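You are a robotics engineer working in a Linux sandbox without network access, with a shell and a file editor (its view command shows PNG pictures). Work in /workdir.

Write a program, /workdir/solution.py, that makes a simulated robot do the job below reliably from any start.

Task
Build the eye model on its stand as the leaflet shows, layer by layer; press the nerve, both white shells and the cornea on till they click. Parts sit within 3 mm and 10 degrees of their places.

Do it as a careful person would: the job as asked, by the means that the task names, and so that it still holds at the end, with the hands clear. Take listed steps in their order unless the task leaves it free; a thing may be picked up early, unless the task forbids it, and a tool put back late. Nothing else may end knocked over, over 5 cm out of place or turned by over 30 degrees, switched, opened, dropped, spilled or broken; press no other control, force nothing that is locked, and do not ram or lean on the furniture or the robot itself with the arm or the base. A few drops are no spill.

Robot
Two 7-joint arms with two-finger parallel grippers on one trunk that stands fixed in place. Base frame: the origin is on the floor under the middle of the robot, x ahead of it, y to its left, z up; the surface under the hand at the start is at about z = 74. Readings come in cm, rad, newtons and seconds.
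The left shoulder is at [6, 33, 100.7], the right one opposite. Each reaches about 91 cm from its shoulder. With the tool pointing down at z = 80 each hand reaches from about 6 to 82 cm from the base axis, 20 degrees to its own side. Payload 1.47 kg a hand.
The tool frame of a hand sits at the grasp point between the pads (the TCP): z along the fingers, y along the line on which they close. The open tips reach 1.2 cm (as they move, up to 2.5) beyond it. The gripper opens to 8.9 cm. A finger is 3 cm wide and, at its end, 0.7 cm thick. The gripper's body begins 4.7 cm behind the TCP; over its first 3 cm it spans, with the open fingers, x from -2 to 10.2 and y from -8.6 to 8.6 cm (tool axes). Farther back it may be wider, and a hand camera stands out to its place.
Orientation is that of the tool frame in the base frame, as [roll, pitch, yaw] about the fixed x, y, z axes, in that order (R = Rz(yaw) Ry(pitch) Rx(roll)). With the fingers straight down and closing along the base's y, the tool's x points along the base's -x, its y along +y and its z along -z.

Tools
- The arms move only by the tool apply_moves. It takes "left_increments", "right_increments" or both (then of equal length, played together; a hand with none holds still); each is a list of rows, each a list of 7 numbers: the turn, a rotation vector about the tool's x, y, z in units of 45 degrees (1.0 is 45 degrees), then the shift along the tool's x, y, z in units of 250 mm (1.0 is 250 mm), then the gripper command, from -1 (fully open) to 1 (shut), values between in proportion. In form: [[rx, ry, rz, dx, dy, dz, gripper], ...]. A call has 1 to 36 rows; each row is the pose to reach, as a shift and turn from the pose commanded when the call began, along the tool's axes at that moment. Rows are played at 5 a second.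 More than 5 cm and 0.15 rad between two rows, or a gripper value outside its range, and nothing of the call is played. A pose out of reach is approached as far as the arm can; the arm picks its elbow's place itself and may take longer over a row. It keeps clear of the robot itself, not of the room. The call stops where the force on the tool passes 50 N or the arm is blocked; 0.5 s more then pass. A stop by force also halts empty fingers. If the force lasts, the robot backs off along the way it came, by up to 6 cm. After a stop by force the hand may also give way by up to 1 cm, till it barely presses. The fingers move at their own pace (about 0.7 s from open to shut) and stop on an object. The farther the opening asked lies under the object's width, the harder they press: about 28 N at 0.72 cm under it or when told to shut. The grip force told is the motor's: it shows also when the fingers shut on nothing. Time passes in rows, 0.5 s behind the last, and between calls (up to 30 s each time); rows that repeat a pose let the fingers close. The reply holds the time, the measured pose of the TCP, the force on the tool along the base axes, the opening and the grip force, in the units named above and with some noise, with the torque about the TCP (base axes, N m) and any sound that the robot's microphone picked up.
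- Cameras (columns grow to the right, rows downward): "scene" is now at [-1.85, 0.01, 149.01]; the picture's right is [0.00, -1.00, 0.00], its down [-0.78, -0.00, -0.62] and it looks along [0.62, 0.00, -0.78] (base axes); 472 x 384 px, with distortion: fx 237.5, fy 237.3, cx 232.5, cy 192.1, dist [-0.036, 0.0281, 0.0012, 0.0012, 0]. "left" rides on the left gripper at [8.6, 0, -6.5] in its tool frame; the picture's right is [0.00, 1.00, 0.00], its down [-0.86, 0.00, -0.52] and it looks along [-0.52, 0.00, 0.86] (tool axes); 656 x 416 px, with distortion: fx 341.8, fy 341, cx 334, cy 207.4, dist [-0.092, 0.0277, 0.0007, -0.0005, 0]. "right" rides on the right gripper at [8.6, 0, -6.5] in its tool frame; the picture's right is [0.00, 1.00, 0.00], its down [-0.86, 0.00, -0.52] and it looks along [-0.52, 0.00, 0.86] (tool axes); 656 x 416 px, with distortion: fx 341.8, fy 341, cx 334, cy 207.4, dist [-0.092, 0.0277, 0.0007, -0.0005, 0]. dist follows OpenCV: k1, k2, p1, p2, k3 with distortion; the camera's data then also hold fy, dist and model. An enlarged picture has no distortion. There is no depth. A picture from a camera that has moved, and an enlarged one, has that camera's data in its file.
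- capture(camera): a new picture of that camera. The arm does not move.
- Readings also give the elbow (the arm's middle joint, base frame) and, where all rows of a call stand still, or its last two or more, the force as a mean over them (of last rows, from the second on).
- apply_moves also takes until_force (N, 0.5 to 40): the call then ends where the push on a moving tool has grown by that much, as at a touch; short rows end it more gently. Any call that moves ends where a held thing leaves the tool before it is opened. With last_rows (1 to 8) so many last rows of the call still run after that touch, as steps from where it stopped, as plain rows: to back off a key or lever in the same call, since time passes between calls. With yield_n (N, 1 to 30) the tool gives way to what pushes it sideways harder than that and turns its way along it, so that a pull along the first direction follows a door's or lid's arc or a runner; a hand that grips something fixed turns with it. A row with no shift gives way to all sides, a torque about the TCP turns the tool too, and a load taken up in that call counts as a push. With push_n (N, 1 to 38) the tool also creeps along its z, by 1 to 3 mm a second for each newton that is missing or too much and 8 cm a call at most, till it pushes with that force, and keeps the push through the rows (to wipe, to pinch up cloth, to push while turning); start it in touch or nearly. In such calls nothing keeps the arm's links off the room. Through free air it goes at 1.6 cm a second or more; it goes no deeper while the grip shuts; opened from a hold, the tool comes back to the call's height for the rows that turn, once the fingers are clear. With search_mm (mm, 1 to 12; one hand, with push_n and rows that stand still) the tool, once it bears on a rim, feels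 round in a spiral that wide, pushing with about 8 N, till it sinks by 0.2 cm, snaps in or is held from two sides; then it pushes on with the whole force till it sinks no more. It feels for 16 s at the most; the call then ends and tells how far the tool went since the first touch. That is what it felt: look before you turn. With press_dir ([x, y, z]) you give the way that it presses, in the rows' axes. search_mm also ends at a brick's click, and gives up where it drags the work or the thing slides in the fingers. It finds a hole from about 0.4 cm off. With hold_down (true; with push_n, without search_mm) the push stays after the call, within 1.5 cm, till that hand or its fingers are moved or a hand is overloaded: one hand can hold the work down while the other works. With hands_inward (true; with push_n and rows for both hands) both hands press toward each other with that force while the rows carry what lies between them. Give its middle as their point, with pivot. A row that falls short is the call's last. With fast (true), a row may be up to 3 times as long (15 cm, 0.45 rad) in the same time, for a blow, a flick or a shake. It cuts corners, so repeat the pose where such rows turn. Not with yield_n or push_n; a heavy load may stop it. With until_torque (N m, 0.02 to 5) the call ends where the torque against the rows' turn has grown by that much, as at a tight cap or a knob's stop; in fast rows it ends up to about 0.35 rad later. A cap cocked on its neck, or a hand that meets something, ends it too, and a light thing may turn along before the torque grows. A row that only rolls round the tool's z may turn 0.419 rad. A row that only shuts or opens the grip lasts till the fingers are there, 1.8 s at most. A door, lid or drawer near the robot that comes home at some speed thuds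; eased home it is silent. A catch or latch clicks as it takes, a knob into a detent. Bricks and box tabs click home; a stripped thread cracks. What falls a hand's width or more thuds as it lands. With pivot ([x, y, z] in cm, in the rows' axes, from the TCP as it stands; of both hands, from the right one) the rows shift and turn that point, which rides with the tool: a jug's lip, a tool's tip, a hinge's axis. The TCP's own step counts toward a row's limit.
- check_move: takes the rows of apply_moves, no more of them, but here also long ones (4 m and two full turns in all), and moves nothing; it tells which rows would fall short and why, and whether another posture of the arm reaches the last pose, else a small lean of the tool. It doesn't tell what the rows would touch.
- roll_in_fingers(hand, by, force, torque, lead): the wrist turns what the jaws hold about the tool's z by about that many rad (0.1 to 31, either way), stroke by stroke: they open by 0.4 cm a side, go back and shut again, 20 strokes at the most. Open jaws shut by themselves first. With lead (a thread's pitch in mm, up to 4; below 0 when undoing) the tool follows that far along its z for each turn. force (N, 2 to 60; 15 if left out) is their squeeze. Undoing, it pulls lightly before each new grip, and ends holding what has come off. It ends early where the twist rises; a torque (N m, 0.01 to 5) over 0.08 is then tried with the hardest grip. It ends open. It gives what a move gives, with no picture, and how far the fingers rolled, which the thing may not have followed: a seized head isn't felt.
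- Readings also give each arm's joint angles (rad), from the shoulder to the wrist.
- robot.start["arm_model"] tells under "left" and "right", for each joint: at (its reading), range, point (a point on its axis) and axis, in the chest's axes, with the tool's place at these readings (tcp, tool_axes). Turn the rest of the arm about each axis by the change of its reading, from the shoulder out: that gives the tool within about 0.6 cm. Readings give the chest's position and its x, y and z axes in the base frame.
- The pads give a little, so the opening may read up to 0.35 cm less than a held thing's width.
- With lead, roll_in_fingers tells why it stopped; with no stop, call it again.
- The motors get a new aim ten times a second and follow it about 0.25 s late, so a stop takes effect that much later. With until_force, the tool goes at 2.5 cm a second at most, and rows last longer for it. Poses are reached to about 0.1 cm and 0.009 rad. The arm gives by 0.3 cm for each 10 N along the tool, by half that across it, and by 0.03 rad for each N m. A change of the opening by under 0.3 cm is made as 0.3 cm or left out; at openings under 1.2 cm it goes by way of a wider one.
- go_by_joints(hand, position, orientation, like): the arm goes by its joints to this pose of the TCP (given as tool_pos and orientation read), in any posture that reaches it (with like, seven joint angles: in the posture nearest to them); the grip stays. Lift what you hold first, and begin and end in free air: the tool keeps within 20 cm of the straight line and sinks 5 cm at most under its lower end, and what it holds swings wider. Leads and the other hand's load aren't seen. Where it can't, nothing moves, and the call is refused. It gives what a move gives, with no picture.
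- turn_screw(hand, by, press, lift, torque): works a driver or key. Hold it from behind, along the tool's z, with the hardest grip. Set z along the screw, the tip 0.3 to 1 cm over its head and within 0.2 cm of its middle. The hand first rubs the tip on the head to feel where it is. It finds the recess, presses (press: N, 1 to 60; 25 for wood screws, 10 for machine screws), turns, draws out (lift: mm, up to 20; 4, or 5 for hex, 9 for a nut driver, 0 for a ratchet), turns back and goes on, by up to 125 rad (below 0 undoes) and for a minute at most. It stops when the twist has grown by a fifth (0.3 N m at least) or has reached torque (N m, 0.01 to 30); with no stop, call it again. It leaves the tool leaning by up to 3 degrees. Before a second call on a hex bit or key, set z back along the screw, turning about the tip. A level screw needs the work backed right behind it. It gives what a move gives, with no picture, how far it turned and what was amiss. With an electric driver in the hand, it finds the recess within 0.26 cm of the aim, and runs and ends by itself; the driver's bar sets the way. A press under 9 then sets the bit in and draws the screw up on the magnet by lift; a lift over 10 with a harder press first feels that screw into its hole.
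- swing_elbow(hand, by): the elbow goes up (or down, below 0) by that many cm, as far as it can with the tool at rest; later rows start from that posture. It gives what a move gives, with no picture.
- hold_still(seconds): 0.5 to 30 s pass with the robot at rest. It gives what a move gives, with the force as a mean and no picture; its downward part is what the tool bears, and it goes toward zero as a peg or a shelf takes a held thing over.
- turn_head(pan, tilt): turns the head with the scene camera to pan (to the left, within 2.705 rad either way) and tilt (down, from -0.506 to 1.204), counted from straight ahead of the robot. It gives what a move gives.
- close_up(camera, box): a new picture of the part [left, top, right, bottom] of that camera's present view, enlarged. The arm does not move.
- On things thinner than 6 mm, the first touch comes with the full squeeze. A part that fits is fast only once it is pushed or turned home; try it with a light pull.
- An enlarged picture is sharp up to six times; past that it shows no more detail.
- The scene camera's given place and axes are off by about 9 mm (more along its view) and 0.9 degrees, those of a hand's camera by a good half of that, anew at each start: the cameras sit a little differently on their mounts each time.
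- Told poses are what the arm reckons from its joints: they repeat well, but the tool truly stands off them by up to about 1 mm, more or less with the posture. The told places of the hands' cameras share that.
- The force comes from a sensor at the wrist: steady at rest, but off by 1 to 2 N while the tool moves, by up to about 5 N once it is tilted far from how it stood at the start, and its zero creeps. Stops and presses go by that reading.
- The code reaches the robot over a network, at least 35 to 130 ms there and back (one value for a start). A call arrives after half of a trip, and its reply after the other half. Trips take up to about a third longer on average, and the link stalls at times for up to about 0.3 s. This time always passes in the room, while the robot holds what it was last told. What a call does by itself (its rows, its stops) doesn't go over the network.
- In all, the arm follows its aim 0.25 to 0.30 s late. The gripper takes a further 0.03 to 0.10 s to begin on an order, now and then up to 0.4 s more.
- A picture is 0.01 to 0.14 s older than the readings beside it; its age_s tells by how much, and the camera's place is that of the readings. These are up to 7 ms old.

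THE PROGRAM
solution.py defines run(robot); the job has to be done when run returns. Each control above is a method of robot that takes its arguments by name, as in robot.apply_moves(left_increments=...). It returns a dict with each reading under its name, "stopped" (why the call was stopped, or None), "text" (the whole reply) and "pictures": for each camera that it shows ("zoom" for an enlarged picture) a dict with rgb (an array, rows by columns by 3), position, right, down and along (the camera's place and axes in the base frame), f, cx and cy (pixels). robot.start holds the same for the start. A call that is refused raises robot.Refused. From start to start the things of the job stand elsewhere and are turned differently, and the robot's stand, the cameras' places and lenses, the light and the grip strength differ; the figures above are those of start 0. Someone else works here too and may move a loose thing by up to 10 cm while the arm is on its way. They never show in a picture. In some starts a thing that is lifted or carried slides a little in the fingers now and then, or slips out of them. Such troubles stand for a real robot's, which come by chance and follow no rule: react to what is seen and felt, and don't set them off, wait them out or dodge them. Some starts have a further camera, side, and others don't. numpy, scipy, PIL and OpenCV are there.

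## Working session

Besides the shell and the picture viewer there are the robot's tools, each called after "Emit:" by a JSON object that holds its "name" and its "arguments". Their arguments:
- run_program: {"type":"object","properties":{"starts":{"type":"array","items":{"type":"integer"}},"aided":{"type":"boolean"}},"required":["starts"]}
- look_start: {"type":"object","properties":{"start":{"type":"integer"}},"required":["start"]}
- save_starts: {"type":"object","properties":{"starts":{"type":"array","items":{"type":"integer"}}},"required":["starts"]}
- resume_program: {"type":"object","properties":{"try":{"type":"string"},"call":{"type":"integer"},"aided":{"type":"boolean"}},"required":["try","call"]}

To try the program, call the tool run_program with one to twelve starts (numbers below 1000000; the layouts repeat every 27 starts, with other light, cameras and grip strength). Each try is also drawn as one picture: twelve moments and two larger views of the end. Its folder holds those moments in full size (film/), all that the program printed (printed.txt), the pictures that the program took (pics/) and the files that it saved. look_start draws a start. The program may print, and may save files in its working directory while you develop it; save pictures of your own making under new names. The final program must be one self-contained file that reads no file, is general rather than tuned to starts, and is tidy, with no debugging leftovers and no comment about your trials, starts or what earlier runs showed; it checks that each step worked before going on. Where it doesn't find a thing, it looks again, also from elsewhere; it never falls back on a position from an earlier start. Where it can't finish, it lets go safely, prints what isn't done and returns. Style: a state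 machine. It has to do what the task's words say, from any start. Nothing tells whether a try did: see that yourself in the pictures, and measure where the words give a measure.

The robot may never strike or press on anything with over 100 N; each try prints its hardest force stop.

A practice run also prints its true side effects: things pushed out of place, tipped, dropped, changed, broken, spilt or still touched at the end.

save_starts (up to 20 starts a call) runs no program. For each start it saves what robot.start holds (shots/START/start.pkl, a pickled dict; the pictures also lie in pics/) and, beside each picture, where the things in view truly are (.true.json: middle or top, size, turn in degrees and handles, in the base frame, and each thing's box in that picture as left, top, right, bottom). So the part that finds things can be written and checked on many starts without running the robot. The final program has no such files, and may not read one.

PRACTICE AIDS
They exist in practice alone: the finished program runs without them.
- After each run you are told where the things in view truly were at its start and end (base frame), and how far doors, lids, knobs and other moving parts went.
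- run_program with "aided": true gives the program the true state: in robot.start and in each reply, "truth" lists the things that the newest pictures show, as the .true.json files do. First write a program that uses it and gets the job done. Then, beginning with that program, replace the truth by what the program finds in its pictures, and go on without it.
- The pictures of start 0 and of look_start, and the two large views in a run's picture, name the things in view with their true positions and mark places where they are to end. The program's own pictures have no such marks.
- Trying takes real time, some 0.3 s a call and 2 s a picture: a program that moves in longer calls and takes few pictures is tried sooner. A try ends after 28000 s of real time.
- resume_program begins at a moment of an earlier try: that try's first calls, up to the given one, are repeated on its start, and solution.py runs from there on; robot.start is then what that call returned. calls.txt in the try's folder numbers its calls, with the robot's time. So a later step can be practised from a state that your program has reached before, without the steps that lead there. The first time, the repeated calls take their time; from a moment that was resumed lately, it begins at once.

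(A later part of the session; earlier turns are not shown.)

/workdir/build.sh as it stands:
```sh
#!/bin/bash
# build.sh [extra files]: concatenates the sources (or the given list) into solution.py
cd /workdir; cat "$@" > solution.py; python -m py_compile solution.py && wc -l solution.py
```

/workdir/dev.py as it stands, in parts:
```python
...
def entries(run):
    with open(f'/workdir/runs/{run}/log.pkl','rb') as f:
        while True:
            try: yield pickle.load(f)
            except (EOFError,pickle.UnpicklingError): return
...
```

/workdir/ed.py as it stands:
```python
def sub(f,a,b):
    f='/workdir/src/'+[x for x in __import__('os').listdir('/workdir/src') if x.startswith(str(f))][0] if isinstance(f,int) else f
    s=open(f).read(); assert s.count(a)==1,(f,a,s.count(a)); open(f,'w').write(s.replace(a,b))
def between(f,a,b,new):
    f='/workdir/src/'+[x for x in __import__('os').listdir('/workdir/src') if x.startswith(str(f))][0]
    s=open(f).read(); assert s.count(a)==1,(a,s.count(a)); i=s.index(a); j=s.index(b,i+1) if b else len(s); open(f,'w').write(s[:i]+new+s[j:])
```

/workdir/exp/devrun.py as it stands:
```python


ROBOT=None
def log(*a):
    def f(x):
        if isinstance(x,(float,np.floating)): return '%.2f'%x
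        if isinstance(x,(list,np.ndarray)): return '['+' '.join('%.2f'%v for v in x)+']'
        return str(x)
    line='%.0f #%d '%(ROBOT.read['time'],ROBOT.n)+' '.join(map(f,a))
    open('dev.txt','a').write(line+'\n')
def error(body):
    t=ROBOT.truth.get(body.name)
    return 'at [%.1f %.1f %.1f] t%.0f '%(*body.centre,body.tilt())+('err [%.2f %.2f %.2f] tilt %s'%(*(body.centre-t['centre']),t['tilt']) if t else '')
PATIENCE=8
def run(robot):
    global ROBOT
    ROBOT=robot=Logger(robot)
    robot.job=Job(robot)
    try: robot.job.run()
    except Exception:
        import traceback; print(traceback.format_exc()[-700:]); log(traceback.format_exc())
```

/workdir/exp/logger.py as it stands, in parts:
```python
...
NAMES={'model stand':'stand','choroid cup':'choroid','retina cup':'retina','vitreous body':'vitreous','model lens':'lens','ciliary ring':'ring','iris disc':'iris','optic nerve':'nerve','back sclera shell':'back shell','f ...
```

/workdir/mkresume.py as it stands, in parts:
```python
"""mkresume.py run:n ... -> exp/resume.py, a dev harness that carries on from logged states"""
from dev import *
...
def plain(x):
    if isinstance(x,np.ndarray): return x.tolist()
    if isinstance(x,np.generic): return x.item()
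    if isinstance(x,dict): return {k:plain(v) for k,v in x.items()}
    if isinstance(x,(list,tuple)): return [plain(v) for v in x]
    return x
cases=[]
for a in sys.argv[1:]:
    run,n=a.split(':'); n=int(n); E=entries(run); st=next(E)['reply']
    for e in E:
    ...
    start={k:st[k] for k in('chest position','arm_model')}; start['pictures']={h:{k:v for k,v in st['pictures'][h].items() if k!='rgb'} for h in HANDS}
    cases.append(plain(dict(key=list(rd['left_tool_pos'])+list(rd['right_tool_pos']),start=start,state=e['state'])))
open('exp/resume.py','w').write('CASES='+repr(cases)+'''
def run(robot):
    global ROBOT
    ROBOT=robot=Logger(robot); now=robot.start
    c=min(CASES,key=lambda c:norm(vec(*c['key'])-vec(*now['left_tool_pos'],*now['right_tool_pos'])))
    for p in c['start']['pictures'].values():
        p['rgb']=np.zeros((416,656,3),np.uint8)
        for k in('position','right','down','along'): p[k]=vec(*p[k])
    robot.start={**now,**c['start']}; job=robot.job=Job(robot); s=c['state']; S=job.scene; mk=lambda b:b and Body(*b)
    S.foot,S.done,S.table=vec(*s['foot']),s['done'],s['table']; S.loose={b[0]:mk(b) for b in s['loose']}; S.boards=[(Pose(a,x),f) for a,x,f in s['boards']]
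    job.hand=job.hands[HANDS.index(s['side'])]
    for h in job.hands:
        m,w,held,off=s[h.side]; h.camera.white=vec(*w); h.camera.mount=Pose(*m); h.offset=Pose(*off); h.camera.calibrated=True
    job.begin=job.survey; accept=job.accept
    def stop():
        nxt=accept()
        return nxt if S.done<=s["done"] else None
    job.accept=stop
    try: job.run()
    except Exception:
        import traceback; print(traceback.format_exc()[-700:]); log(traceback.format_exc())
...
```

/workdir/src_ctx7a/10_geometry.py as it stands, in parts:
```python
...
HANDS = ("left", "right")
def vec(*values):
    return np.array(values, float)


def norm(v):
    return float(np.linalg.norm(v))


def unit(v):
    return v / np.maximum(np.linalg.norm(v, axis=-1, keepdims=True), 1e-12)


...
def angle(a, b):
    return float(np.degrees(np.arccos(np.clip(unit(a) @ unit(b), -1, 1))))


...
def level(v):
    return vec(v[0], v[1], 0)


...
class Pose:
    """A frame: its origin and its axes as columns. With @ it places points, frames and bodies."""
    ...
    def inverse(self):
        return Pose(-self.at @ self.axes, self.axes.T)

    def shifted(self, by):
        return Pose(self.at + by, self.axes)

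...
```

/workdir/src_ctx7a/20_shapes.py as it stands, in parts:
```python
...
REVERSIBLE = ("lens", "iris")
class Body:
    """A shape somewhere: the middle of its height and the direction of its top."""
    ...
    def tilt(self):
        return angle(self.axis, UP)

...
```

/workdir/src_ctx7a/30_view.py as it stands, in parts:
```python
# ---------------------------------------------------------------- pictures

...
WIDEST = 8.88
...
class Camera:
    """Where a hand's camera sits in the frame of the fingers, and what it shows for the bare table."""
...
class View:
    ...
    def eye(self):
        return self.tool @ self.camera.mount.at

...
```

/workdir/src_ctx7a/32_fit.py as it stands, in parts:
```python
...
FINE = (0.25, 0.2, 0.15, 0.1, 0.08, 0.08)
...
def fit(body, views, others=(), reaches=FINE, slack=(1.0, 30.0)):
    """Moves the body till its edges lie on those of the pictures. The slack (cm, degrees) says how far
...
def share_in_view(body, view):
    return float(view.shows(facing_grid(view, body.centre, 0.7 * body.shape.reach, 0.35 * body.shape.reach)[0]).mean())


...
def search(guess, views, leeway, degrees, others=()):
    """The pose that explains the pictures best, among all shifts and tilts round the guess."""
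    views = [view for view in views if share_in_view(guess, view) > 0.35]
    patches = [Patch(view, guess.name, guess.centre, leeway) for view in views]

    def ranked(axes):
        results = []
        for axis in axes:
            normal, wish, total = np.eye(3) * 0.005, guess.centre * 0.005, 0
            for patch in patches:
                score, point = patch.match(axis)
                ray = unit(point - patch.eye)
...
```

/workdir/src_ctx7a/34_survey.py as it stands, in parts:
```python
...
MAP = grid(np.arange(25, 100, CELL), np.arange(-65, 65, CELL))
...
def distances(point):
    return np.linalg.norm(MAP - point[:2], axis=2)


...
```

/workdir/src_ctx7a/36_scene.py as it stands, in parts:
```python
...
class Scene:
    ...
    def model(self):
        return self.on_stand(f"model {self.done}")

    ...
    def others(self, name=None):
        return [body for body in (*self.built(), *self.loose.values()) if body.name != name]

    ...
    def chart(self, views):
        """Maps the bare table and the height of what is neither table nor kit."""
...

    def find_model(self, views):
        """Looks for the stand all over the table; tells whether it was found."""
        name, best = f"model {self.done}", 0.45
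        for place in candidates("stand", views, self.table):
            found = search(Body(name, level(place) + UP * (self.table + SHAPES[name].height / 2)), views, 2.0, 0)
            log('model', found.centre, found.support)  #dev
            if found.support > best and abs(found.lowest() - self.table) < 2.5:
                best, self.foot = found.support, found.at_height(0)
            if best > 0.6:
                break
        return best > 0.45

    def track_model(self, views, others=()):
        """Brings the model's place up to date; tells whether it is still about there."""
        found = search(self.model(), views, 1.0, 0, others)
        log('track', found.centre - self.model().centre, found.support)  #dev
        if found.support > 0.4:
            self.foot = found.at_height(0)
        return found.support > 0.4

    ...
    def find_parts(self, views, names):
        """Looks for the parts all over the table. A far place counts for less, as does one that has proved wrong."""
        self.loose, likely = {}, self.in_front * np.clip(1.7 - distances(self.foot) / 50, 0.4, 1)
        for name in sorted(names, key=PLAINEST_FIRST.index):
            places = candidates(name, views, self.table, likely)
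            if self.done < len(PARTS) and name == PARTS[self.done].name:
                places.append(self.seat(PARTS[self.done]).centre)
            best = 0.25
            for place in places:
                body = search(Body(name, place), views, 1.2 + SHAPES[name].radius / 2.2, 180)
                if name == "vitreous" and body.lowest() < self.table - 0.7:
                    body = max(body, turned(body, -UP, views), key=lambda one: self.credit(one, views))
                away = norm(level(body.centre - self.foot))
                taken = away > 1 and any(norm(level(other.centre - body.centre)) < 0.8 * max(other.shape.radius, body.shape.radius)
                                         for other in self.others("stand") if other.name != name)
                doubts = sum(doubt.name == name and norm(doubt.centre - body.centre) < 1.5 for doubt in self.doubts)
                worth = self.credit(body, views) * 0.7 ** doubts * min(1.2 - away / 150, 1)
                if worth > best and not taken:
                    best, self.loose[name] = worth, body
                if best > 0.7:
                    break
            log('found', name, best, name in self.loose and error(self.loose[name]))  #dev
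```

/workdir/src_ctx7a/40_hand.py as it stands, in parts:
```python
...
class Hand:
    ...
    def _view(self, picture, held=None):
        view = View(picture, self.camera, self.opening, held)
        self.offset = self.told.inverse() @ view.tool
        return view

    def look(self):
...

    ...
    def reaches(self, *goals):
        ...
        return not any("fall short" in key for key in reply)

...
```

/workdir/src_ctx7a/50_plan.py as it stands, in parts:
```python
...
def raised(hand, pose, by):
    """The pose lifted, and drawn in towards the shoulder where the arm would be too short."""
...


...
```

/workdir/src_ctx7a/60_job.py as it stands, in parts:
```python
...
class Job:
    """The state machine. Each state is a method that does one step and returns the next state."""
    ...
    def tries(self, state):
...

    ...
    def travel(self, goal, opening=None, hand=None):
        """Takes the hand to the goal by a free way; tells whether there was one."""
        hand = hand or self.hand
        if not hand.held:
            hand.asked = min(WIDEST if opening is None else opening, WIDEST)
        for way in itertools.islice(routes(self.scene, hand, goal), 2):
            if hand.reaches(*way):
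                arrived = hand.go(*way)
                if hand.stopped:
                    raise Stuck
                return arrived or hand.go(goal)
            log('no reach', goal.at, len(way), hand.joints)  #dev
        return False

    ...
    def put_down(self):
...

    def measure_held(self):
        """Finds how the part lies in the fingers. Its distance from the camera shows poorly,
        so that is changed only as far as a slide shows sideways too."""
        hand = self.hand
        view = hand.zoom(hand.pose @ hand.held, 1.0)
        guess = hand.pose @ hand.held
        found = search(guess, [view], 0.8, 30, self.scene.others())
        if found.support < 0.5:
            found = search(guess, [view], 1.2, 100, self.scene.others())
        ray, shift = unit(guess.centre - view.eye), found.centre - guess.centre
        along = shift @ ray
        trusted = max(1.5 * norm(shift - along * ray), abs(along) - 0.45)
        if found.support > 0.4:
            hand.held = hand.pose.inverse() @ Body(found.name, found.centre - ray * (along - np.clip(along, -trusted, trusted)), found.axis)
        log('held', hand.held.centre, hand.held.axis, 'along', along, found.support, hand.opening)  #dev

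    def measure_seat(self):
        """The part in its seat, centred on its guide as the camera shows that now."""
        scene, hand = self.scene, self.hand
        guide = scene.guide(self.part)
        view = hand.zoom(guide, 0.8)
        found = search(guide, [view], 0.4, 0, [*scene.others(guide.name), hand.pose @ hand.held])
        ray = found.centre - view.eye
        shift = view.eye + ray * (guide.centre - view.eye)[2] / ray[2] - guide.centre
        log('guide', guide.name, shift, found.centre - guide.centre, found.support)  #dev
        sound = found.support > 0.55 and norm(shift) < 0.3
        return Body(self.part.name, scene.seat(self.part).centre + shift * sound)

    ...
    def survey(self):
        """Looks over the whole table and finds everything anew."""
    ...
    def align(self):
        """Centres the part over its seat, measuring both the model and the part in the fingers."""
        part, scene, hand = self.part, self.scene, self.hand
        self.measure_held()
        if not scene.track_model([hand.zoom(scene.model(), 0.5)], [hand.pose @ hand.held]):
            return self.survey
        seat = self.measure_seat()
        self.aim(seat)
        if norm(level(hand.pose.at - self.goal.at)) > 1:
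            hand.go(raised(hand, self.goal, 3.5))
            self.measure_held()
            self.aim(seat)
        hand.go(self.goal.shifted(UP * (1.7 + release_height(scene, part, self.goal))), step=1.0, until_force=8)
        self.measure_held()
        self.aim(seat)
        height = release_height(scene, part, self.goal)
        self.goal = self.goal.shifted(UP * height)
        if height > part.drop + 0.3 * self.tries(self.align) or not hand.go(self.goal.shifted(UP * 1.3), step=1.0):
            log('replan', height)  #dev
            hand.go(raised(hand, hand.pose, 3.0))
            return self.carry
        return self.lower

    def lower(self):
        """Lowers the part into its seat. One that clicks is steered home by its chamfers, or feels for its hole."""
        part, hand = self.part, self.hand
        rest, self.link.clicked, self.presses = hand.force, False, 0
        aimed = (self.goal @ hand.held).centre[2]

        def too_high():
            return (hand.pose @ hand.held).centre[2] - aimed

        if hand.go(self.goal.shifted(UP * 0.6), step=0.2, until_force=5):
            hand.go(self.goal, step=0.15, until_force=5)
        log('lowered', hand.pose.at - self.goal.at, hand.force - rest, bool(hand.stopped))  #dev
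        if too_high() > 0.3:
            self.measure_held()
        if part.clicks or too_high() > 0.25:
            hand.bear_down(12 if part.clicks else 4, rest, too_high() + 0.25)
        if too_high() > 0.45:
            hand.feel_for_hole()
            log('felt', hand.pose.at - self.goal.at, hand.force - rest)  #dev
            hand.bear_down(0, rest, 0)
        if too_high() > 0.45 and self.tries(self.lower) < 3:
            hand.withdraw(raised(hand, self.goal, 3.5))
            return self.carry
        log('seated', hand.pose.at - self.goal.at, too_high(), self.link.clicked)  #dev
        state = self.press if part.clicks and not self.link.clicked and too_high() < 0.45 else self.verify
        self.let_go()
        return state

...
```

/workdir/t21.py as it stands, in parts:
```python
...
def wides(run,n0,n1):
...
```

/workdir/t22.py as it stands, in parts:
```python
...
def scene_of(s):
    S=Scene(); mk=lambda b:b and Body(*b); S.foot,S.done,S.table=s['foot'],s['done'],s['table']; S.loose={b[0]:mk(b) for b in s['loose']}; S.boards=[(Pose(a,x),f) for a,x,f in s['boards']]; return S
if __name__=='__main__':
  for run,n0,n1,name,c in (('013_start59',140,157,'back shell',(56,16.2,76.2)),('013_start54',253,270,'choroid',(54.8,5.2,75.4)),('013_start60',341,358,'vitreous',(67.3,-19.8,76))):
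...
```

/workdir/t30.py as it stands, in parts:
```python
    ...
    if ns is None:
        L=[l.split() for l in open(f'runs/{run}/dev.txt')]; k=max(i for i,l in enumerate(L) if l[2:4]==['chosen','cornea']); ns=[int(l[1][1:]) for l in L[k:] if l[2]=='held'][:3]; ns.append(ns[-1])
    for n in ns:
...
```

View /tmp/a.png

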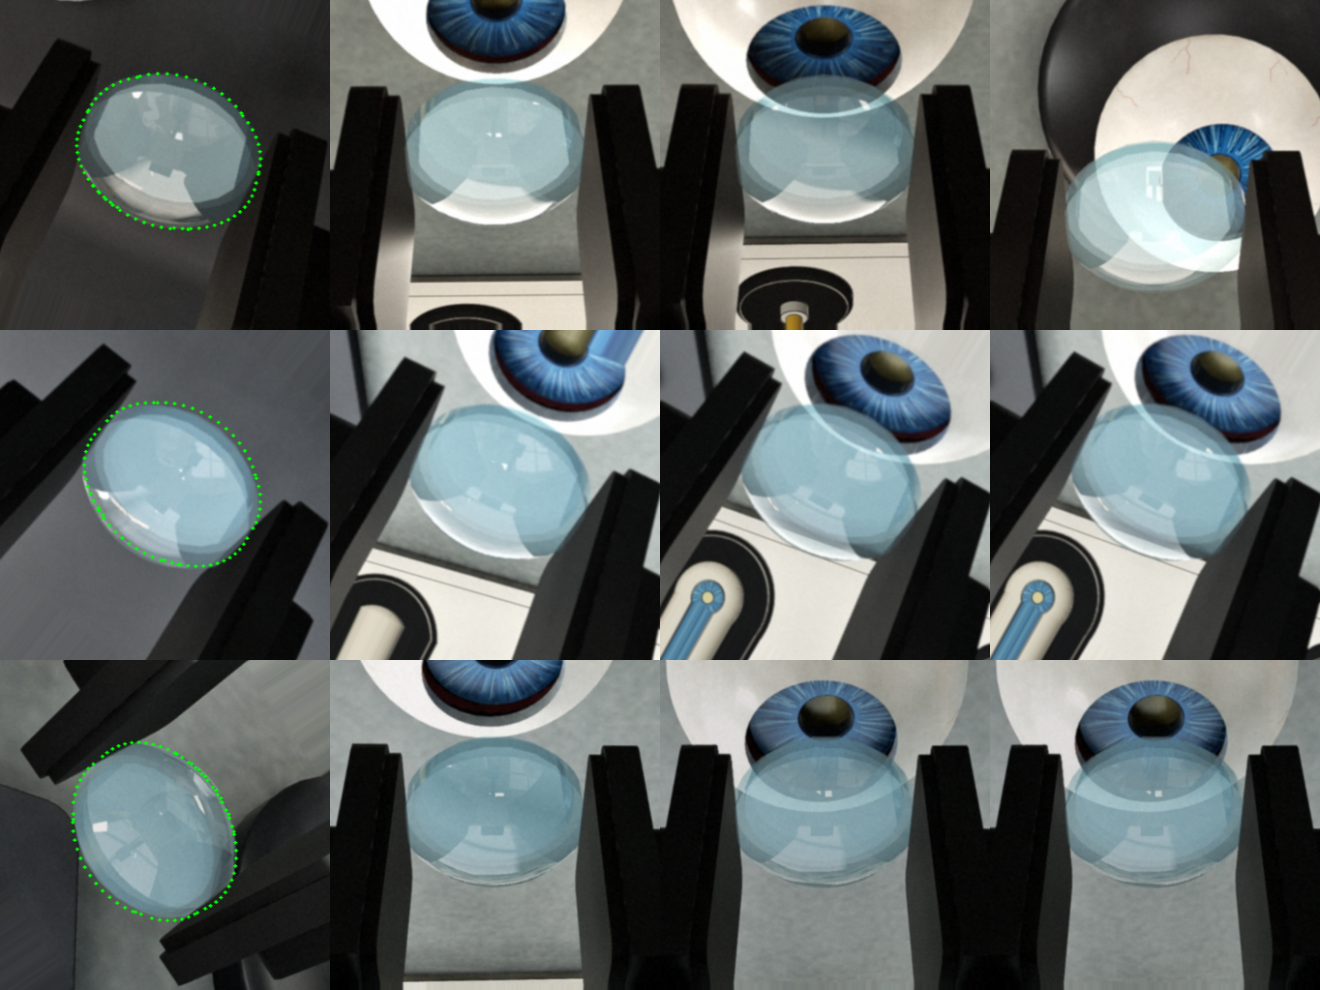

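```bash
cd /workdir && cat > t31.py <<'E'
"""collects every measure_held call: view, guess, true centre/tilt; -> /tmp/held_K.pkl"""
from t22 import *
import glob
def collect(run):
    ns={int(l.split()[1][1:]) for l in open(f'runs/{run}/dev.txt') if l.split()[2:3]==['held']}
    E=entries(run); st=next(E)['reply']
    class R: start=st
    job=Job(R); out=[]; grasp=0; was=None
    for e in E:
        s=e['state']; side=s['side']; m,white,held,off=s[side]
        if held and not was: grasp+=1
        was=held
        if e['n'] in ns and held and 'camera' in e['kw']:
            job.link.readings=e['read']; h=job.hands[HANDS.index(side)]; h.camera=Camera(); h.camera.mount=Pose(*m); h.camera.white=white
            v=h._view(e['reply']['pictures']['zoom']); t=[t for t in e['reply'].get('truth') or [] if NAMES.get(t['name'])==held[0]]
            yield dict(run=run,n=e['n'],grasp=grasp,v=v,held=Body(*held),S=scene_of(s),true=(v.tool.inverse()@vec(*t[0]['centre']),t[0]['tilt']) if t else None)
if __name__=='__main__':
  for f in sorted(glob.glob('runs/01[123]_*')+glob.glob('runs/020_*'))[int(sys.argv[1])::2]:
    prev=None
    for c in collect(f[5:]):
        v=c['v']; g=v.tool@c['held']; O=c['S'].others(); f_=search(g,[v],.8,30,O); loc=fit(g,[v],O,reaches=(.1,.08,.08),slack=(.1,3))
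        ray=unit(g.centre-v.eye); side=norm(np.cross(f_.centre-g.centre,ray)); da=angle(f_.axis,g.axis)
        same=prev and prev['grasp']==c['grasp'] and prev['true'] and c['true']; tm=norm(c['true'][0]-prev['true'][0]) if same else -1
        if side>.15 or da>7 or tm>.22 or f_.support<.55:
            print(c['run'][:3],c['run'][9:],c['n'],g.name,'true move %.2f'%tm,'tilt true %s guess %.0f found %.0f'%(c['true'] and c['true'][1],g.tilt(),f_.tilt()),'| side %.2f da %.0f s %.2f loc %.2f'%(side,da,f_.support,loc.support),flush=True)
        prev=c
E
(python t31.py 0 > /tmp/h0.txt & python t31.py 1 > /tmp/h1.txt; wait); sort /tmp/h0.txt /tmp/h1.txt | cut -c1-130; cat runs/01[123]_*/dev.txt runs/020*/dev.txt | grep -c " held "
```

```text
011 27 363 ring true move 0.23 tilt true 1 guess 0 found 0 | side 0.00 da 0 s 0.86 loc 0.86
011 27 438 front shell true move -1.00 tilt true 12 guess 11 found 11 | side 0.18 da 1 s 0.88 loc 0.27
011 27 463 front shell true move 0.56 tilt true 1 guess 0 found 1 | side 0.44 da 0 s 0.85 loc 0.18
011 27 55 nerve true move 0.12 tilt true 2 guess 0 found 0 | side 0.00 da 0 s 0.00 loc 0.74
011 28 77 nerve true move 1.11 tilt true 1 guess 0 found 0 | side 0.07 da 0 s 0.86 loc 0.64
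011 29 52 nerve true move -1.00 tilt true 90 guess 90 found 90 | side 0.00 da 0 s 0.00 loc 0.74
011 29 56 nerve true move 0.16 tilt true 0 guess 0 found 0 | side 0.00 da 0 s 0.00 loc 0.74
011 31 271 retina true move 0.45 tilt true 0 guess 0 found 2 | side 0.26 da 2 s 0.74 loc 0.47
011 31 75 nerve true move 0.16 tilt true 0 guess 0 found 0 | side 0.00 da 0 s 0.00 loc 0.75
011 33 146 back shell true move 0.34 tilt true 5 guess 0 found 5 | side 0.17 da 5 s 0.71 loc 0.48
011 33 510 front shell true move 0.40 tilt true 0 guess 0 found 1 | side 0.28 da 0 s 0.80 loc 0.27
011 33 574 cornea true move 0.06 tilt true 3 guess 0 found 1 | side 0.01 da 1 s 0.55 loc 0.55
011 33 80 nerve true move 0.24 tilt true 2 guess 0 found 2 | side 0.01 da 1 s 0.75 loc 0.76
011 34 185 back shell true move 0.33 tilt true 8 guess 0 found 7 | side 0.24 da 7 s 0.83 loc 0.17
011 34 76 nerve true move 0.11 tilt true 1 guess 0 found 0 | side 0.00 da 0 s 0.00 loc 0.76
011 36 581 cornea true move 0.11 tilt true 7 guess 0 found 4 | side 0.24 da 4 s 0.76 loc 0.21
011 38 505 cornea true move 0.28 tilt true 62 guess 24 found 24 | side 0.02 da 0 s 0.83 loc 0.79
011 38 55 nerve true move 0.19 tilt true 0 guess 0 found 0 | side 0.00 da 0 s 0.00 loc 0.74
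012 28 113 back shell true move 0.21 tilt true 4 guess 0 found 4 | side 0.17 da 4 s 0.86 loc 0.46
012 37 469 cornea true move -1.00 tilt true 0 guess 5 found 2 | side 0.03 da 7 s 0.87 loc 0.59
012 39 78 nerve true move 0.20 tilt true 3 guess 0 found 0 | side 0.00 da 0 s 0.00 loc 0.82
012 39 82 nerve true move 0.02 tilt true 3 guess 0 found 0 | side 0.00 da 0 s 0.00 loc 0.85
012 39 85 nerve true move 0.06 tilt true 3 guess 0 found 0 | side 0.00 da 0 s 0.00 loc 0.88
012 40 515 cornea true move 0.11 tilt true 4 guess 0 found 11 | side 0.04 da 11 s 0.77 loc 0.67
012 40 519 cornea true move 0.06 tilt true 7 guess 0 found 14 | side 0.02 da 14 s 0.67 loc 0.65
013 54 114 nerve true move 0.25 tilt true 0 guess 0 found 2 | side 0.01 da 1 s 0.84 loc 0.82
013 57 770 front shell true move 0.30 tilt true 0 guess 0 found 1 | side 0.00 da 0 s 0.88 loc 0.88
013 60 53 nerve true move -1.00 tilt true 90 guess 91 found 91 | side 0.00 da 0 s 0.00 loc 0.68
013 67 549 cornea true move 0.08 tilt true 6 guess 0 found 13 | side 0.04 da 13 s 0.66 loc 0.59
020 110 430 front shell true move 0.23 tilt true 1 guess 0 found 0 | side 0.00 da 0 s 0.85 loc 0.85
020 110 485 cornea true move 0.05 tilt true 7 guess 0 found 3 | side 0.02 da 3 s 0.47 loc 0.47
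020 110 488 cornea true move 0.13 tilt true 27 guess 8 found 25 | side 0.90 da 33 s 0.59 loc 0.10
020 110 517 cornea true move 0.10 tilt true 6 guess 0 found 2 | side 0.01 da 2 s 0.44 loc 0.44
020 110 520 cornea true move 0.13 tilt true 25 guess 8 found 23 | side 0.87 da 31 s 0.62 loc 0.11
020 110 549 cornea true move 0.10 tilt true 7 guess 0 found 20 | side 0.24 da 20 s 0.44 loc 0.41
020 110 551 cornea true move 0.09 tilt true 7 guess 102 found 82 | side 0.85 da 27 s 0.80 loc 0.18
020 110 580 cornea true move 0.11 tilt true 7 guess 0 found 3 | side 0.02 da 3 s 0.48 loc 0.49
020 110 583 cornea true move 0.11 tilt true 25 guess 8 found 23 | side 0.95 da 31 s 0.57 loc 0.11
020 110 587 cornea true move 0.14 tilt true 5 guess 0 found 2 | side 0.17 da 2 s 0.54 loc 0.36
020 110 591 cornea true move 0.06 tilt true 5 guess 0 found 33 | side 0.28 da 33 s 0.48 loc 0.39
020 111 404 front shell true move 0.35 tilt true 1 guess 0 found 0 | side 0.20 da 0 s 0.76 loc 0.30
020 111 462 cornea true move 0.06 tilt true 8 guess 0 found 12 | side 0.03 da 12 s 0.68 loc 0.54
020 113 408 front shell true move 0.46 tilt true 0 guess 0 found 0 | side 0.30 da 1 s 0.83 loc 0.28
020 113 463 cornea true move 0.30 tilt true 2 guess 1 found 4 | side 0.01 da 3 s 0.72 loc 0.69
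020 114 53 nerve true move -1.00 tilt true 90 guess 90 found 90 | side 0.00 da 0 s 0.00 loc 0.60
020 115 195 choroid true move 0.24 tilt true 0 guess 0 found 1 | side 0.13 da 1 s 0.78 loc 0.58
020 115 420 front shell true move 0.41 tilt true 2 guess 0 found 2 | side 0.34 da 2 s 0.81 loc 0.32
020 115 439 front shell true move 0.71 tilt true 9 guess 8 found 9 | side 0.53 da 6 s 0.78 loc 0.10
020 115 499 cornea true move 0.08 tilt true 2 guess 0 found 8 | side 0.02 da 9 s 0.78 loc 0.67
020 115 503 cornea true move 0.04 tilt true 7 guess 0 found 13 | side 0.06 da 13 s 0.69 loc 0.59
020 118 395 iris true move 0.35 tilt true 179 guess 0 found 0 | side 0.01 da 0 s 0.91 loc 0.91
020 118 492 cornea true move 0.06 tilt true 5 guess 0 found 10 | side 0.03 da 10 s 0.69 loc 0.66
020 118 57 nerve true move 0.26 tilt true 3 guess 0 found 1 | side 0.01 da 1 s 0.86 loc 0.85
020 120 237 retina true move 0.41 tilt true 1 guess 0 found 1 | side 0.26 da 1 s 0.87 loc 0.41
020 120 547 lens true move 0.23 tilt true 1 guess 0 found 1 | side 0.00 da 0 s 0.93 loc 0.92
020 120 637 iris true move 0.28 tilt true 0 guess 0 found 0 | side 0.00 da 0 s 0.95 loc 0.95
020 120 734 cornea true move 0.08 tilt true 5 guess 0 found 9 | side 0.02 da 10 s 0.62 loc 0.59
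020 120 80 nerve true move 0.22 tilt true 1 guess 0 found 0 | side 0.00 da 0 s 0.00 loc 0.84
020 120 84 nerve true move 0.04 tilt true 1 guess 0 found 0 | side 0.00 da 0 s 0.00 loc 0.85
1063
```

```bash
cd /workdir && f(){ awk -v a=$2 -v b=$3 '{n=substr($2,2)+0} n>=a&&n<=b' runs/020_start$1/dev.txt | grep -vE "boards|model|> |found" | cut -c1-175; }; echo 115; f 115 130 160; f 115 418 445 | grep -v bear; echo 120; f 120 180 246| grep -v bear; f 120 405 490 | grep -v bear; grep -E "found (vitr|lens)" runs/020_start120/dev.txt | cut -c1-120
```

```text
115
177 #130 held [1.25 0.03 2.00] [-0.82 -0.01 -0.58] along -0.02 0.79 5.89
180 #133 place 6.62 0.00 [0.63 0.52 -0.58] 90.46 [0.01 0.03 3.61] [1.03 1.08 -0.38 0.98 -0.69 1.18 -1.30]
180 #134 held [1.24 0.03 1.99] [-0.81 -0.01 -0.59] along 0.00 0.74 5.89
180 #135 track [0.07 0.20 -0.08] 0.75
180 #136 guide nerve [0.17 0.15 0.00] [0.07 0.07 0.06] 0.79
182 #138 held [1.24 0.03 2.00] [-0.81 -0.02 -0.58] along 0.00 0.77 5.89
186 #141 lowered [-0.04 0.01 0.67] [-0.20 0.20 0.70] True
186 #142 held [1.24 0.03 2.00] [-0.81 -0.01 -0.58] along -0.00 0.78 5.89
188 #143  bear [0.00 -0.30 4.40] [66.21 -7.23 83.87] 5.10 False None
189 #144  bear [0.00 0.20 8.60] [66.21 -7.22 83.87] 8.50 False None
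190 #145  bear [1.00 0.10 11.50] [66.24 -7.19 83.85] 8.50 False None
192 #146  bear [-0.10 -0.30 2.20] [66.20 -7.20 83.84] 8.50 False None
201 #147 felt [-0.48 -0.05 0.18] [-0.20 0.30 2.30]
201 #147 seated [-0.48 -0.05 0.18] 0.20 False
214 #155 track [-0.19 -0.04 0.11] 0.80
219 #157 touch [0.01 0.02 0.17] [0.00 0.00 -1.00]
220 #158  bear [-0.70 0.40 4.10] [66.63 -6.89 83.33] 5.10 False None
222 #159  bear [-0.20 0.00 9.60] [66.61 -6.89 83.30] 8.35 False None
223 #160  bear [-1.30 -0.70 16.40] [66.61 -6.87 83.28] 8.50 False None
496 #419 place 1.60 0.07 [0.17 -0.05 -0.98] 46.32 [0.01 -0.09 3.58] [0.60 0.63 -0.20 1.44 -0.00 0.95 -2.35]
496 #420 held [-0.10 0.00 1.39] [-0.14 0.01 -0.99] along 0.22 0.81 5.61
496 #421 track [-0.21 -0.06 -0.15] 0.39
516 #439 held [0.11 0.15 1.90] [-0.11 0.11 -0.99] along 0.21 0.78 5.36
525 #442 place 0.93 0.00 [0.14 0.06 -0.99] 43.16 [-0.12 -0.45 3.41] [0.52 0.58 -0.15 1.49 0.11 0.92 -2.45]
525 #443 held [0.11 0.15 1.90] [-0.11 0.10 -0.99] along -0.01 0.77 5.36
525 #444 track [-0.08 -0.05 0.05] 0.68
525 #445 guide back shell [0.06 0.00 0.00] [-0.01 0.01 0.10] 0.81
120
227 #180 held [-0.10 0.03 3.02] [0.02 -0.01 -1.00] along 0.00 0.83 5.25
230 #183 place 3.12 0.37 [-0.02 -0.02 -1.00] 44.08 [-0.05 -0.00 3.54] [0.17 0.10 0.26 2.18 -0.00 0.87 -2.37]
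230 #184 held [-0.10 0.03 3.02] [0.02 -0.01 -1.00] along 0.01 0.83 5.25
230 #185 track [-0.01 -0.00 0.03] 0.75
230 #186 guide back shell [0.05 0.04 0.00] [0.01 0.03 0.07] 0.81
232 #188 held [-0.08 0.03 3.02] [0.01 -0.01 -1.00] along -0.04 0.84 5.25
236 #191 lowered [-0.01 0.01 -0.01] [-0.10 -0.10 0.10] False
236 #191 seated [-0.01 0.01 -0.01] -0.01 False
242 #201 track [0.03 0.02 0.01] 0.70
242 #201 verify choroid [-0.13 -0.00 0.42] 2.28 0.69 0.68 at [48.3 13.3 82.3] t2 err [-0.12 -0.07 0.47] tilt 0
247 #204 track [-0.01 0.02 0.01] 0.77
251 #206 touch [0.05 -0.01 0.03] [0.00 0.00 -1.00]
254 #209 pressed [0.03 0.03 0.03] False
259 #218 track [0.02 -0.00 -0.02] 0.70
259 #218 verify choroid [0.02 0.05 0.15] 0.35 0.85 0.85 at [48.4 13.4 82.0] t0 err [0.02 -0.01 0.19] tilt 0
259 #218 chosen retina 3.56
267 #224 inspect retina [-0.00 0.00 1.00] 0.90 0.90 at [64.0 1.1 76.2] t0 err [0.13 0.04 0.00] tilt 0
271 #227 grasp 3.29 [-0.00 0.00 3.06] [-0.00 0.00 -1.00] [0.00 -0.00 -1.00] 43.70 6.00 [0.26 0.84 0.38 1.27 -0.32 1.09 -2.21]
271 #228 still [-0.02 -0.01 -0.01] 0.91
277 #231 shut [0.02 -0.03 -0.02] 4.52 27.40 [-0.10 0.00 0.00]
278 #233 held [-0.02 0.02 3.02] [0.00 -0.00 -1.00] along 0.01 0.87 4.52
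280 #236 place 3.60 0.45 [-0.00 -0.00 -1.00] 44.75 [-0.05 0.01 3.50] [-0.04 0.10 0.49 2.17 -0.06 0.88 -2.31]
280 #237 held [0.05 0.02 2.56] [-0.02 -0.00 -1.00] along -0.42 0.87 4.49
280 #238 track [0.01 0.02 0.01] 0.69
280 #239 guide back shell [0.04 0.03 0.00] [0.02 0.02 0.04] 0.79
283 #241 held [0.05 0.01 2.56] [-0.02 0.00 -1.00] along -0.04 0.89 4.49
283 #241 replan 0.91
284 #243 held [0.05 0.01 2.55] [-0.01 0.00 -1.00] along -0.01 0.87 4.49
287 #246 SLIPPED [61.33 15.43 77.36] 3.56
489 #406 inspect lens [-0.00 0.00 1.00] 0.98 0.98 at [49.4 -3.3 76.0] t0 err [0.02 -0.10 0.04] tilt 0
492 #409 grasp 0.76 [0.00 -0.00 2.28] [0.00 0.00 -1.00] [0.00 -0.00 -1.00] 49.49 3.50 [0.50 0.39 0.11 2.00 -0.07 0.76 -2.22]
492 #410 still [0.03 0.03 -0.04] 0.98
498 #413 shut [0.02 -0.06 0.07] 2.08 27.70 [0.10 0.60 0.50]
500 #415 held [-0.04 0.01 2.40] [0.01 -0.01 -1.00] along 0.14 0.92 2.08
502 #418 SLIPPED [48.87 5.92 84.01] 1.45
537 #443 track [-0.16 0.04 0.59] 0.57
537 #443 verify vitreous [-0.04 0.10 0.07] 0.17 0.94 0.94 at [48.4 13.3 82.4] t0 err [-0.02 -0.08 0.02] tilt 0
546 #445 chosen lens 170.00
551 #451 inspect lens [-0.02 -0.07 1.00] 0.71 0.70 at [50.1 35.8 74.7] t4 err [0.79 35.79 -0.53] tilt 0
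551 #451 STUCK Stuck() None
588 #480 track [-0.02 0.03 -0.00] 0.63
588 #480 verify vitreous [0.06 0.13 0.01] 0.31 0.82 0.82 at [48.5 13.4 82.5] t0 err [0.07 0.04 0.10] tilt 0
588 #480 chosen lens 190.00
598 #486 inspect lens [-0.02 -0.06 1.00] 0.69 0.68 at [50.1 35.8 74.7] t4 err [0.81 35.76 -0.47] tilt 0
598 #486 STUCK Stuck() None
38 #35 found vitreous 0.70 at [55.1 -3.0 76.6] t2 err [-0.01 -0.22 0.38] tilt 0
38 #35 found lens 0.79 at [49.4 -3.3 76.0] t1 err [0.05 -0.10 0.03] tilt 0
304 #263 found vitreous 0.69 at [55.1 -3.0 76.6] t2 err [0.00 -0.20 0.40] tilt 0
304 #263 found lens 0.78 at [49.5 -3.3 76.0] t1 err [0.06 -0.07 0.03] tilt 0
394 #319 found vitreous 0.71 at [55.1 -3.0 76.5] t2 err [-0.02 -0.17 0.30] tilt 0
394 #319 found lens 0.78 at [49.4 -3.3 76.0] t2 err [0.03 -0.12 -0.02] tilt 0
520 #435 found lens 0.75 at [50.2 36.0 74.1] t6 err [0.94 36.02 -1.11] tilt 0
575 #472 found lens 0.76 at [50.3 36.0 74.1] t6 err [0.96 36.01 -1.10] tilt 0
629 #518 found lens 0.79 at [49.4 -0.1 75.2] t5 err [0.09 -0.06 -0.02] tilt 0
```

```bash
cd /workdir && python - <<'E'
from ed import *
between(60,'    def measure_held(self):','    def measure_seat(self):','''    def measure_held(self):
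        """Finds how the part lies in the fingers. It counts as having slid only if the picture clearly says so.
        Its distance from the camera shows poorly, so that is changed only as far as a slide shows sideways too."""
        hand, others = self.hand, self.scene.others()
        view = hand.zoom(hand.pose @ hand.held, 1.0)
        guess = hand.pose @ hand.held
        still = fit(guess, [view], others, FINE[3:], (0.1, 3))
        found = search(guess, [view], 0.8, 30, others)
        if max(found.support, still.support) < 0.5:
            found = search(guess, [view], 1.2, 100, others)
        if found.support < max(still.support + 0.15, 0.55):
            found = still if still.support > 0.7 else guess
        ray, shift = unit(guess.centre - view.eye), found.centre - guess.centre
        along = shift @ ray
        trusted = max(1.5 * norm(shift - along * ray), abs(along) - 0.45)
        hand.held = hand.pose.inverse() @ Body(found.name, found.centre - ray * (along - np.clip(along, -trusted, trusted)), found.axis)
        log('held', hand.held.centre, hand.held.axis, 'along', along, found.support, still.support, hand.opening)  #dev

''')
sub(32,"    views = [view for view in views if share_in_view(guess, view) > 0.35]\n","    views = [view for view in views if share_in_view(guess, view) > (0.35 if len(views) > 1 else 0.05)]\n")
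sub(60,'''        if not scene.track_model([hand.zoom(scene.model(), 0.5)], [hand.pose @ hand.held]):
            return self.survey
''','''        if not scene.track_model([hand.zoom(scene.model(), 0.5)], [hand.pose @ hand.held]):
            return self.relocate
''')
sub(60,'''    def lower(self):
''','''    def relocate(self):
        """Looks round for a model that isn't where it was. If it stays unseen, the part is put down before a new survey."""
        scene, hand, views = self.scene, self.hand, []
        start, back = hand.pose, -unit(level(hand.pose.axes[:, 0]))
        for aside in (7, -5):
            pose = raised(hand, start.shifted(back * aside), 4.0)
            if hand.reaches(pose) and self.travel(pose):
                views.append(hand.look())
        if views and self.tries(self.relocate) < 3 and scene.find_model(views):
            return self.carry
        scene.shun(scene.model(), 10)
        self.put_down()
        return self.survey

    def lower(self):
''')
sub(36,'''    def find_model(self, views):
''','''    def shun(self, body, leeway):
        """Marks all places as taken to which the body may have been moved."""
        near = distances(body.centre) < body.shape.radius + leeway
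        self.heights, self.bare = np.maximum(self.heights, near * body.shape.height), self.bare & ~near

    def find_model(self, views):
''')
sub(36,'''        """Looks for the parts all over the table. A far place counts for less, as does one that has proved wrong."""
''','''        """Looks for the parts all over the table. A far place counts for less, as does one that has proved wrong.
        The boards' thicker pegs look like the lens."""
        pegs = [Body("lens", pose @ vec(x, y, 0)) for pose, fixtures in self.boards for x, y, radius, _, _ in fixtures if 0.7 < radius < 1.2]
''')
sub(36,"for doubt in self.doubts)","for doubt in self.doubts + pegs)")
sub(60,'''        else:
            raise Stuck
        log('grasp\'''','''        else:
            scene.doubts.append(body)
            raise Stuck
        log('grasp\'''')
s=open('mkresume.py').read()
s=s.replace("    run,n=a.split(':'); n=int(n);","    run,n,first=a.split(':'); n=int(n);")
s=s.replace("    cases.append(plain(dict(","""    from t22 import wides,scene_of
    W=[v for v in wides(run,0,36) if v.wide]
    for v in W:
        m,w,_,_=e['state']['left' if v.eye[1]>0 else 'right']; v.camera.white=w; v.camera.mount=Pose(*m)
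    S=scene_of(e['state']); S.chart(W[:4]); maps=base64.b64encode(zlib.compress(np.array([S.heights*8,S.bare,S.in_front],np.uint8).tobytes())).decode()
    cases.append(plain(dict(first=first,maps=maps,""")
s=s.replace("h.camera.calibrated=True","h.camera.calibrated=True; h.held=mk(held); h.asked=2*h.held.shape.radius-1 if held else WIDEST")
s=s.replace("job.begin=job.survey;","import zlib,base64; M=np.frombuffer(zlib.decompress(base64.b64decode(c['maps'])),np.uint8).reshape(3,*MAP.shape[:2]); S.heights,S.bare,S.in_front=M[0]/8,M[1]>0,M[2]>0\n    job.begin=getattr(job,c['first']);")
open('mkresume.py','w').write(s)
E
cat > t32.py <<'E'
from t31 import *
class H:
    def zoom(s,*a): return s.v
bad=0; n=0
for f in sorted(glob.glob('runs/020_*')+glob.glob('runs/012_start39')+glob.glob('runs/011_start3[134]'))[int(sys.argv[1])::2]:
    job=Job.__new__(Job); h=job.hand=H(); g0=None
    for c in collect(f[5:]):
        if c['grasp']!=g0: h.held=first=c['held']; t0=None
        g0=c['grasp']; h.v=c['v']; h.pose=c['v'].tool; h.opening=0; job.scene=c['S']; job.measure_held(); n+=1
        if c['true']:
            if t0 is None: t0=h.held.centre-c['true'][0]
            e=h.held.centre-c['true'][0]-t0; tt=min(c['true'][1],180-c['true'][1]) if h.held.name in REVERSIBLE else c['true'][1]; dt=(h.pose@h.held).tilt()-tt
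            if norm(e)>.22 or abs(dt)>5: print(c['run'],c['n'],h.held.name,e,'dtilt %.0f'%dt,flush=True)
print(n)
E
(python t32.py 0 > /tmp/h0.txt & python t32.py 1 > /tmp/h1.txt; wait); sort /tmp/h0.txt /tmp/h1.txt | cut -c1-130
```

```text
011_start33 80 nerve [-0.14  0.24  0.11] dtilt -2
011_start33 83 nerve [-0.08  0.22  0.18] dtilt -1
020_start110 430 front shell [-0.16 -0.17  0.04] dtilt -1
020_start113 463 cornea [-0.32  0.02 -0.08] dtilt -1
020_start113 467 cornea [-0.31  0.    0.01] dtilt 1
020_start115 350 ring [-0.28  0.    0.01] dtilt -1
020_start117 226 retina [0.07 0.1  0.02] dtilt 6
020_start117 228 retina [ 0.15  0.07 -0.05] dtilt 6
020_start118 115 back shell [-0.24  0.01  0.14] dtilt 0
020_start118 395 iris [-0.18  0.28 -0.09] dtilt -1
020_start118 399 iris [-0.23  0.21 -0.09] dtilt -1
020_start118 57 nerve [-0.23  0.04  0.08] dtilt -3
020_start118 61 nerve [-0.23 -0.02  0.1 ] dtilt -4
020_start118 64 nerve [-0.24  0.03  0.15] dtilt -4
020_start120 547 lens [ 0.19 -0.11 -0.02] dtilt -0
020_start120 637 iris [-0.28 -0.01  0.05] dtilt 0
020_start120 641 iris [-0.26  0.09  0.01] dtilt 0
230
253
```

```bash
cd /workdir && awk '{n=substr($2,2)+0} n>=212&&n<=236' runs/020_start117/dev.txt | grep -vE "> |bear" | cut -c1-150; python mkresume.py 020_start108:79:relocate 020_start115:421:relocate 020_start110:462:choose && ./build.sh src/*.py exp/logger.py exp/devrun.py exp/resume.py
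```

```text
257 #212 grasp 29.44 [-1.99 0.00 2.59] [0.82 -0.00 -0.57] [0.08 0.71 -0.70] 142.18 6.00 [-0.01 0.98 0.21 1.20 0.76 0.95 -1.09]
257 #213 still [-0.10 0.03 0.02] 0.86
263 #216 shut [-0.01 -0.01 0.06] 4.55 26.70 [0.30 0.10 0.00]
264 #218 held [-1.96 -0.07 2.66] [0.81 0.05 -0.59] along -0.04 0.84 4.55
268 #221 place 11.78 0.68 [-0.36 0.73 -0.59] 77.35 [2.42 -4.41 3.83] [0.05 1.13 0.47 0.81 0.51 1.44 -1.92]
268 #222 held [-1.95 0.02 2.65] [0.81 -0.02 -0.59] along -0.01 0.93 4.55
268 #223 track [-0.07 0.01 -0.04] 0.79
268 #224 guide back shell [-0.01 0.00 0.00] [-0.01 0.01 -0.03] 0.96
270 #226 held [-1.93 0.03 2.61] [0.82 -0.04 -0.57] along -0.04 0.90 4.55
271 #228 held [-1.92 0.01 2.60] [0.82 -0.02 -0.58] along -0.01 0.92 4.55
276 #231 lowered [-0.09 0.04 -0.00] [-0.20 -0.30 -0.10] False
276 #231 seated [-0.09 0.04 -0.00] -0.00 False
1961 solution.py
```

Emit:
{"name": "resume_program", "arguments": {"try": "020_start108", "call": 79, "aided": true}}

```text
start 108: the program ran to its end; ended at 146 s after 39 calls; force stops 0; side effects: none; picture: runs/021_start108/film.png
truly, at the start (base frame, cm): model stand middle [50.6, -2.8, 75.2], turned -33.0 degrees; choroid cup middle [64.6, 14.9, 76.4], turned 61.0 degrees; retina cup middle [67.7, -14.4, 75.6], turned 78.0 degrees; vitreous body middle [50.7, -22.5, 76.2], turned -14.0 degrees; model lens middle [50.5, -17.2, 76.0], turned -90.0 degrees; ciliary ring middle [49.4, 21.5, 75.2], turned -62.0 degrees; iris disc middle [57.2, 13.9, 75.8], turned -98.0 degrees; optic nerve middle [59.1, 24.8, 75.6], turned -126.0 degrees; back sclera shell middle [66.4, 24.8, 76.5], turned -161.0 degrees; front sclera shell middle [66.0, -29.2, 75.8], turned 106.0 degrees; cornea middle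 [51.3, -29.7, 75.5], turned 165.0 degrees; right model board middle [56.7, -21.7, 74.8], turned -90.0 degrees; left model board middle [58.8, 18.2, 74.9], turned -98.0 degrees; orange t-shirt middle [55.2, 43.7, 76.8], its own corners (two of the hem, then the upper outer ends) [[48.9, 45.5, 74.2], [51.7, 36.8, 74.2], [54.8, 34.1, 74.1], [50.8, 51.9, 74.1]], the middle of its top edge [65.1, 41.6, 74.2], 20% lying open; eye model leaflet middle [82.0, -6.3, 87.3], turned -93.0 degrees
truly, at the end (base frame, cm): model stand middle [56.5, -2.7, 75.2], turned -31.0 degrees; choroid cup middle [64.6, 14.9, 76.4], turned 61.0 degrees; retina cup middle [67.7, -14.4, 75.6], turned 78.0 degrees; vitreous body middle [50.7, -22.5, 76.2], turned -14.0 degrees; model lens middle [50.5, -17.2, 76.0], turned -90.0 degrees; ciliary ring middle [49.4, 21.5, 75.2], turned -62.0 degrees; iris disc middle [57.2, 13.9, 75.8], turned -98.0 degrees; optic nerve middle [56.5, -2.7, 77.7], turned -160.0 degrees; back sclera shell middle [66.4, 24.8, 76.5], turned -161.0 degrees; front sclera shell middle [66.0, -29.2, 75.8], turned 106.0 degrees; cornea middle [51.3, -29.7, 75.5], turned 165.0 degrees; orange t-shirt middle [55.2, 43.7, 76.8], its own corners (two of the hem, then the upper outer ends) [[48.9, 45.5, 74.2], [51.7, 36.8, 74.2], [54.8, 34.1, 74.1], [50.8, 51.9, 74.1]], the middle of its top edge [65.1, 41.6, 74.2], 20% lying open; right model board middle [56.7, -21.7, 74.8], turned -90.0 degrees; left model board middle [58.8, 18.2, 74.9], turned -98.0 degrees
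Not done: the back shell isn't in place; the choroid isn't in place; the retina isn't in place; the vitreous isn't in place; the lens isn't in place; the ring isn't in place; the iris isn't in place; the front shell isn't in place; the cornea isn't in place.
```

```bash
cd /workdir; grep -vE "bear|boards|found" runs/021_start108/dev.txt | cut -c1-150 | head -40
```

```text
112 #0 > relocate left
116 #8 model [56.46 -2.70 75.10] 0.72
116 #8 > carry left
116 #9 held [-0.59 -0.00 2.73] [-0.57 0.01 -0.82] along -0.01 0.84 0.84 1.51
119 #12 place 4.36 0.00 [0.49 0.29 -0.82] 80.39 [-0.10 -0.12 3.60] [0.94 0.58 -0.15 1.76 -0.73 0.82 -1.29]
119 #12 > align left
119 #13 held [-0.60 0.00 2.73] [-0.58 0.01 -0.82] along 0.02 0.80 0.80 1.51
119 #14 track [-0.10 -0.09 0.05] 0.78
119 #15 guide stand [0.00 0.00 0.00] [-0.00 0.00 0.00] 0.77
121 #17 held [-0.61 0.01 2.74] [-0.58 0.01 -0.82] along 0.01 0.82 0.82 1.51
122 #18 > lower left
125 #20 lowered [0.07 0.03 0.19] [0.70 2.50 3.20] False
132 #26 seated [0.12 0.09 0.06] 0.08 True
135 #28 > verify left
141 #36 track [0.00 0.01 0.03] 0.84
141 #36 verify nerve [0.03 0.02 0.06] 0.25 0.73 0.73 at [56.4 -2.8 77.7] t0 err [-0.10 -0.06 0.01] tilt 0
141 #36 > stop left
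```

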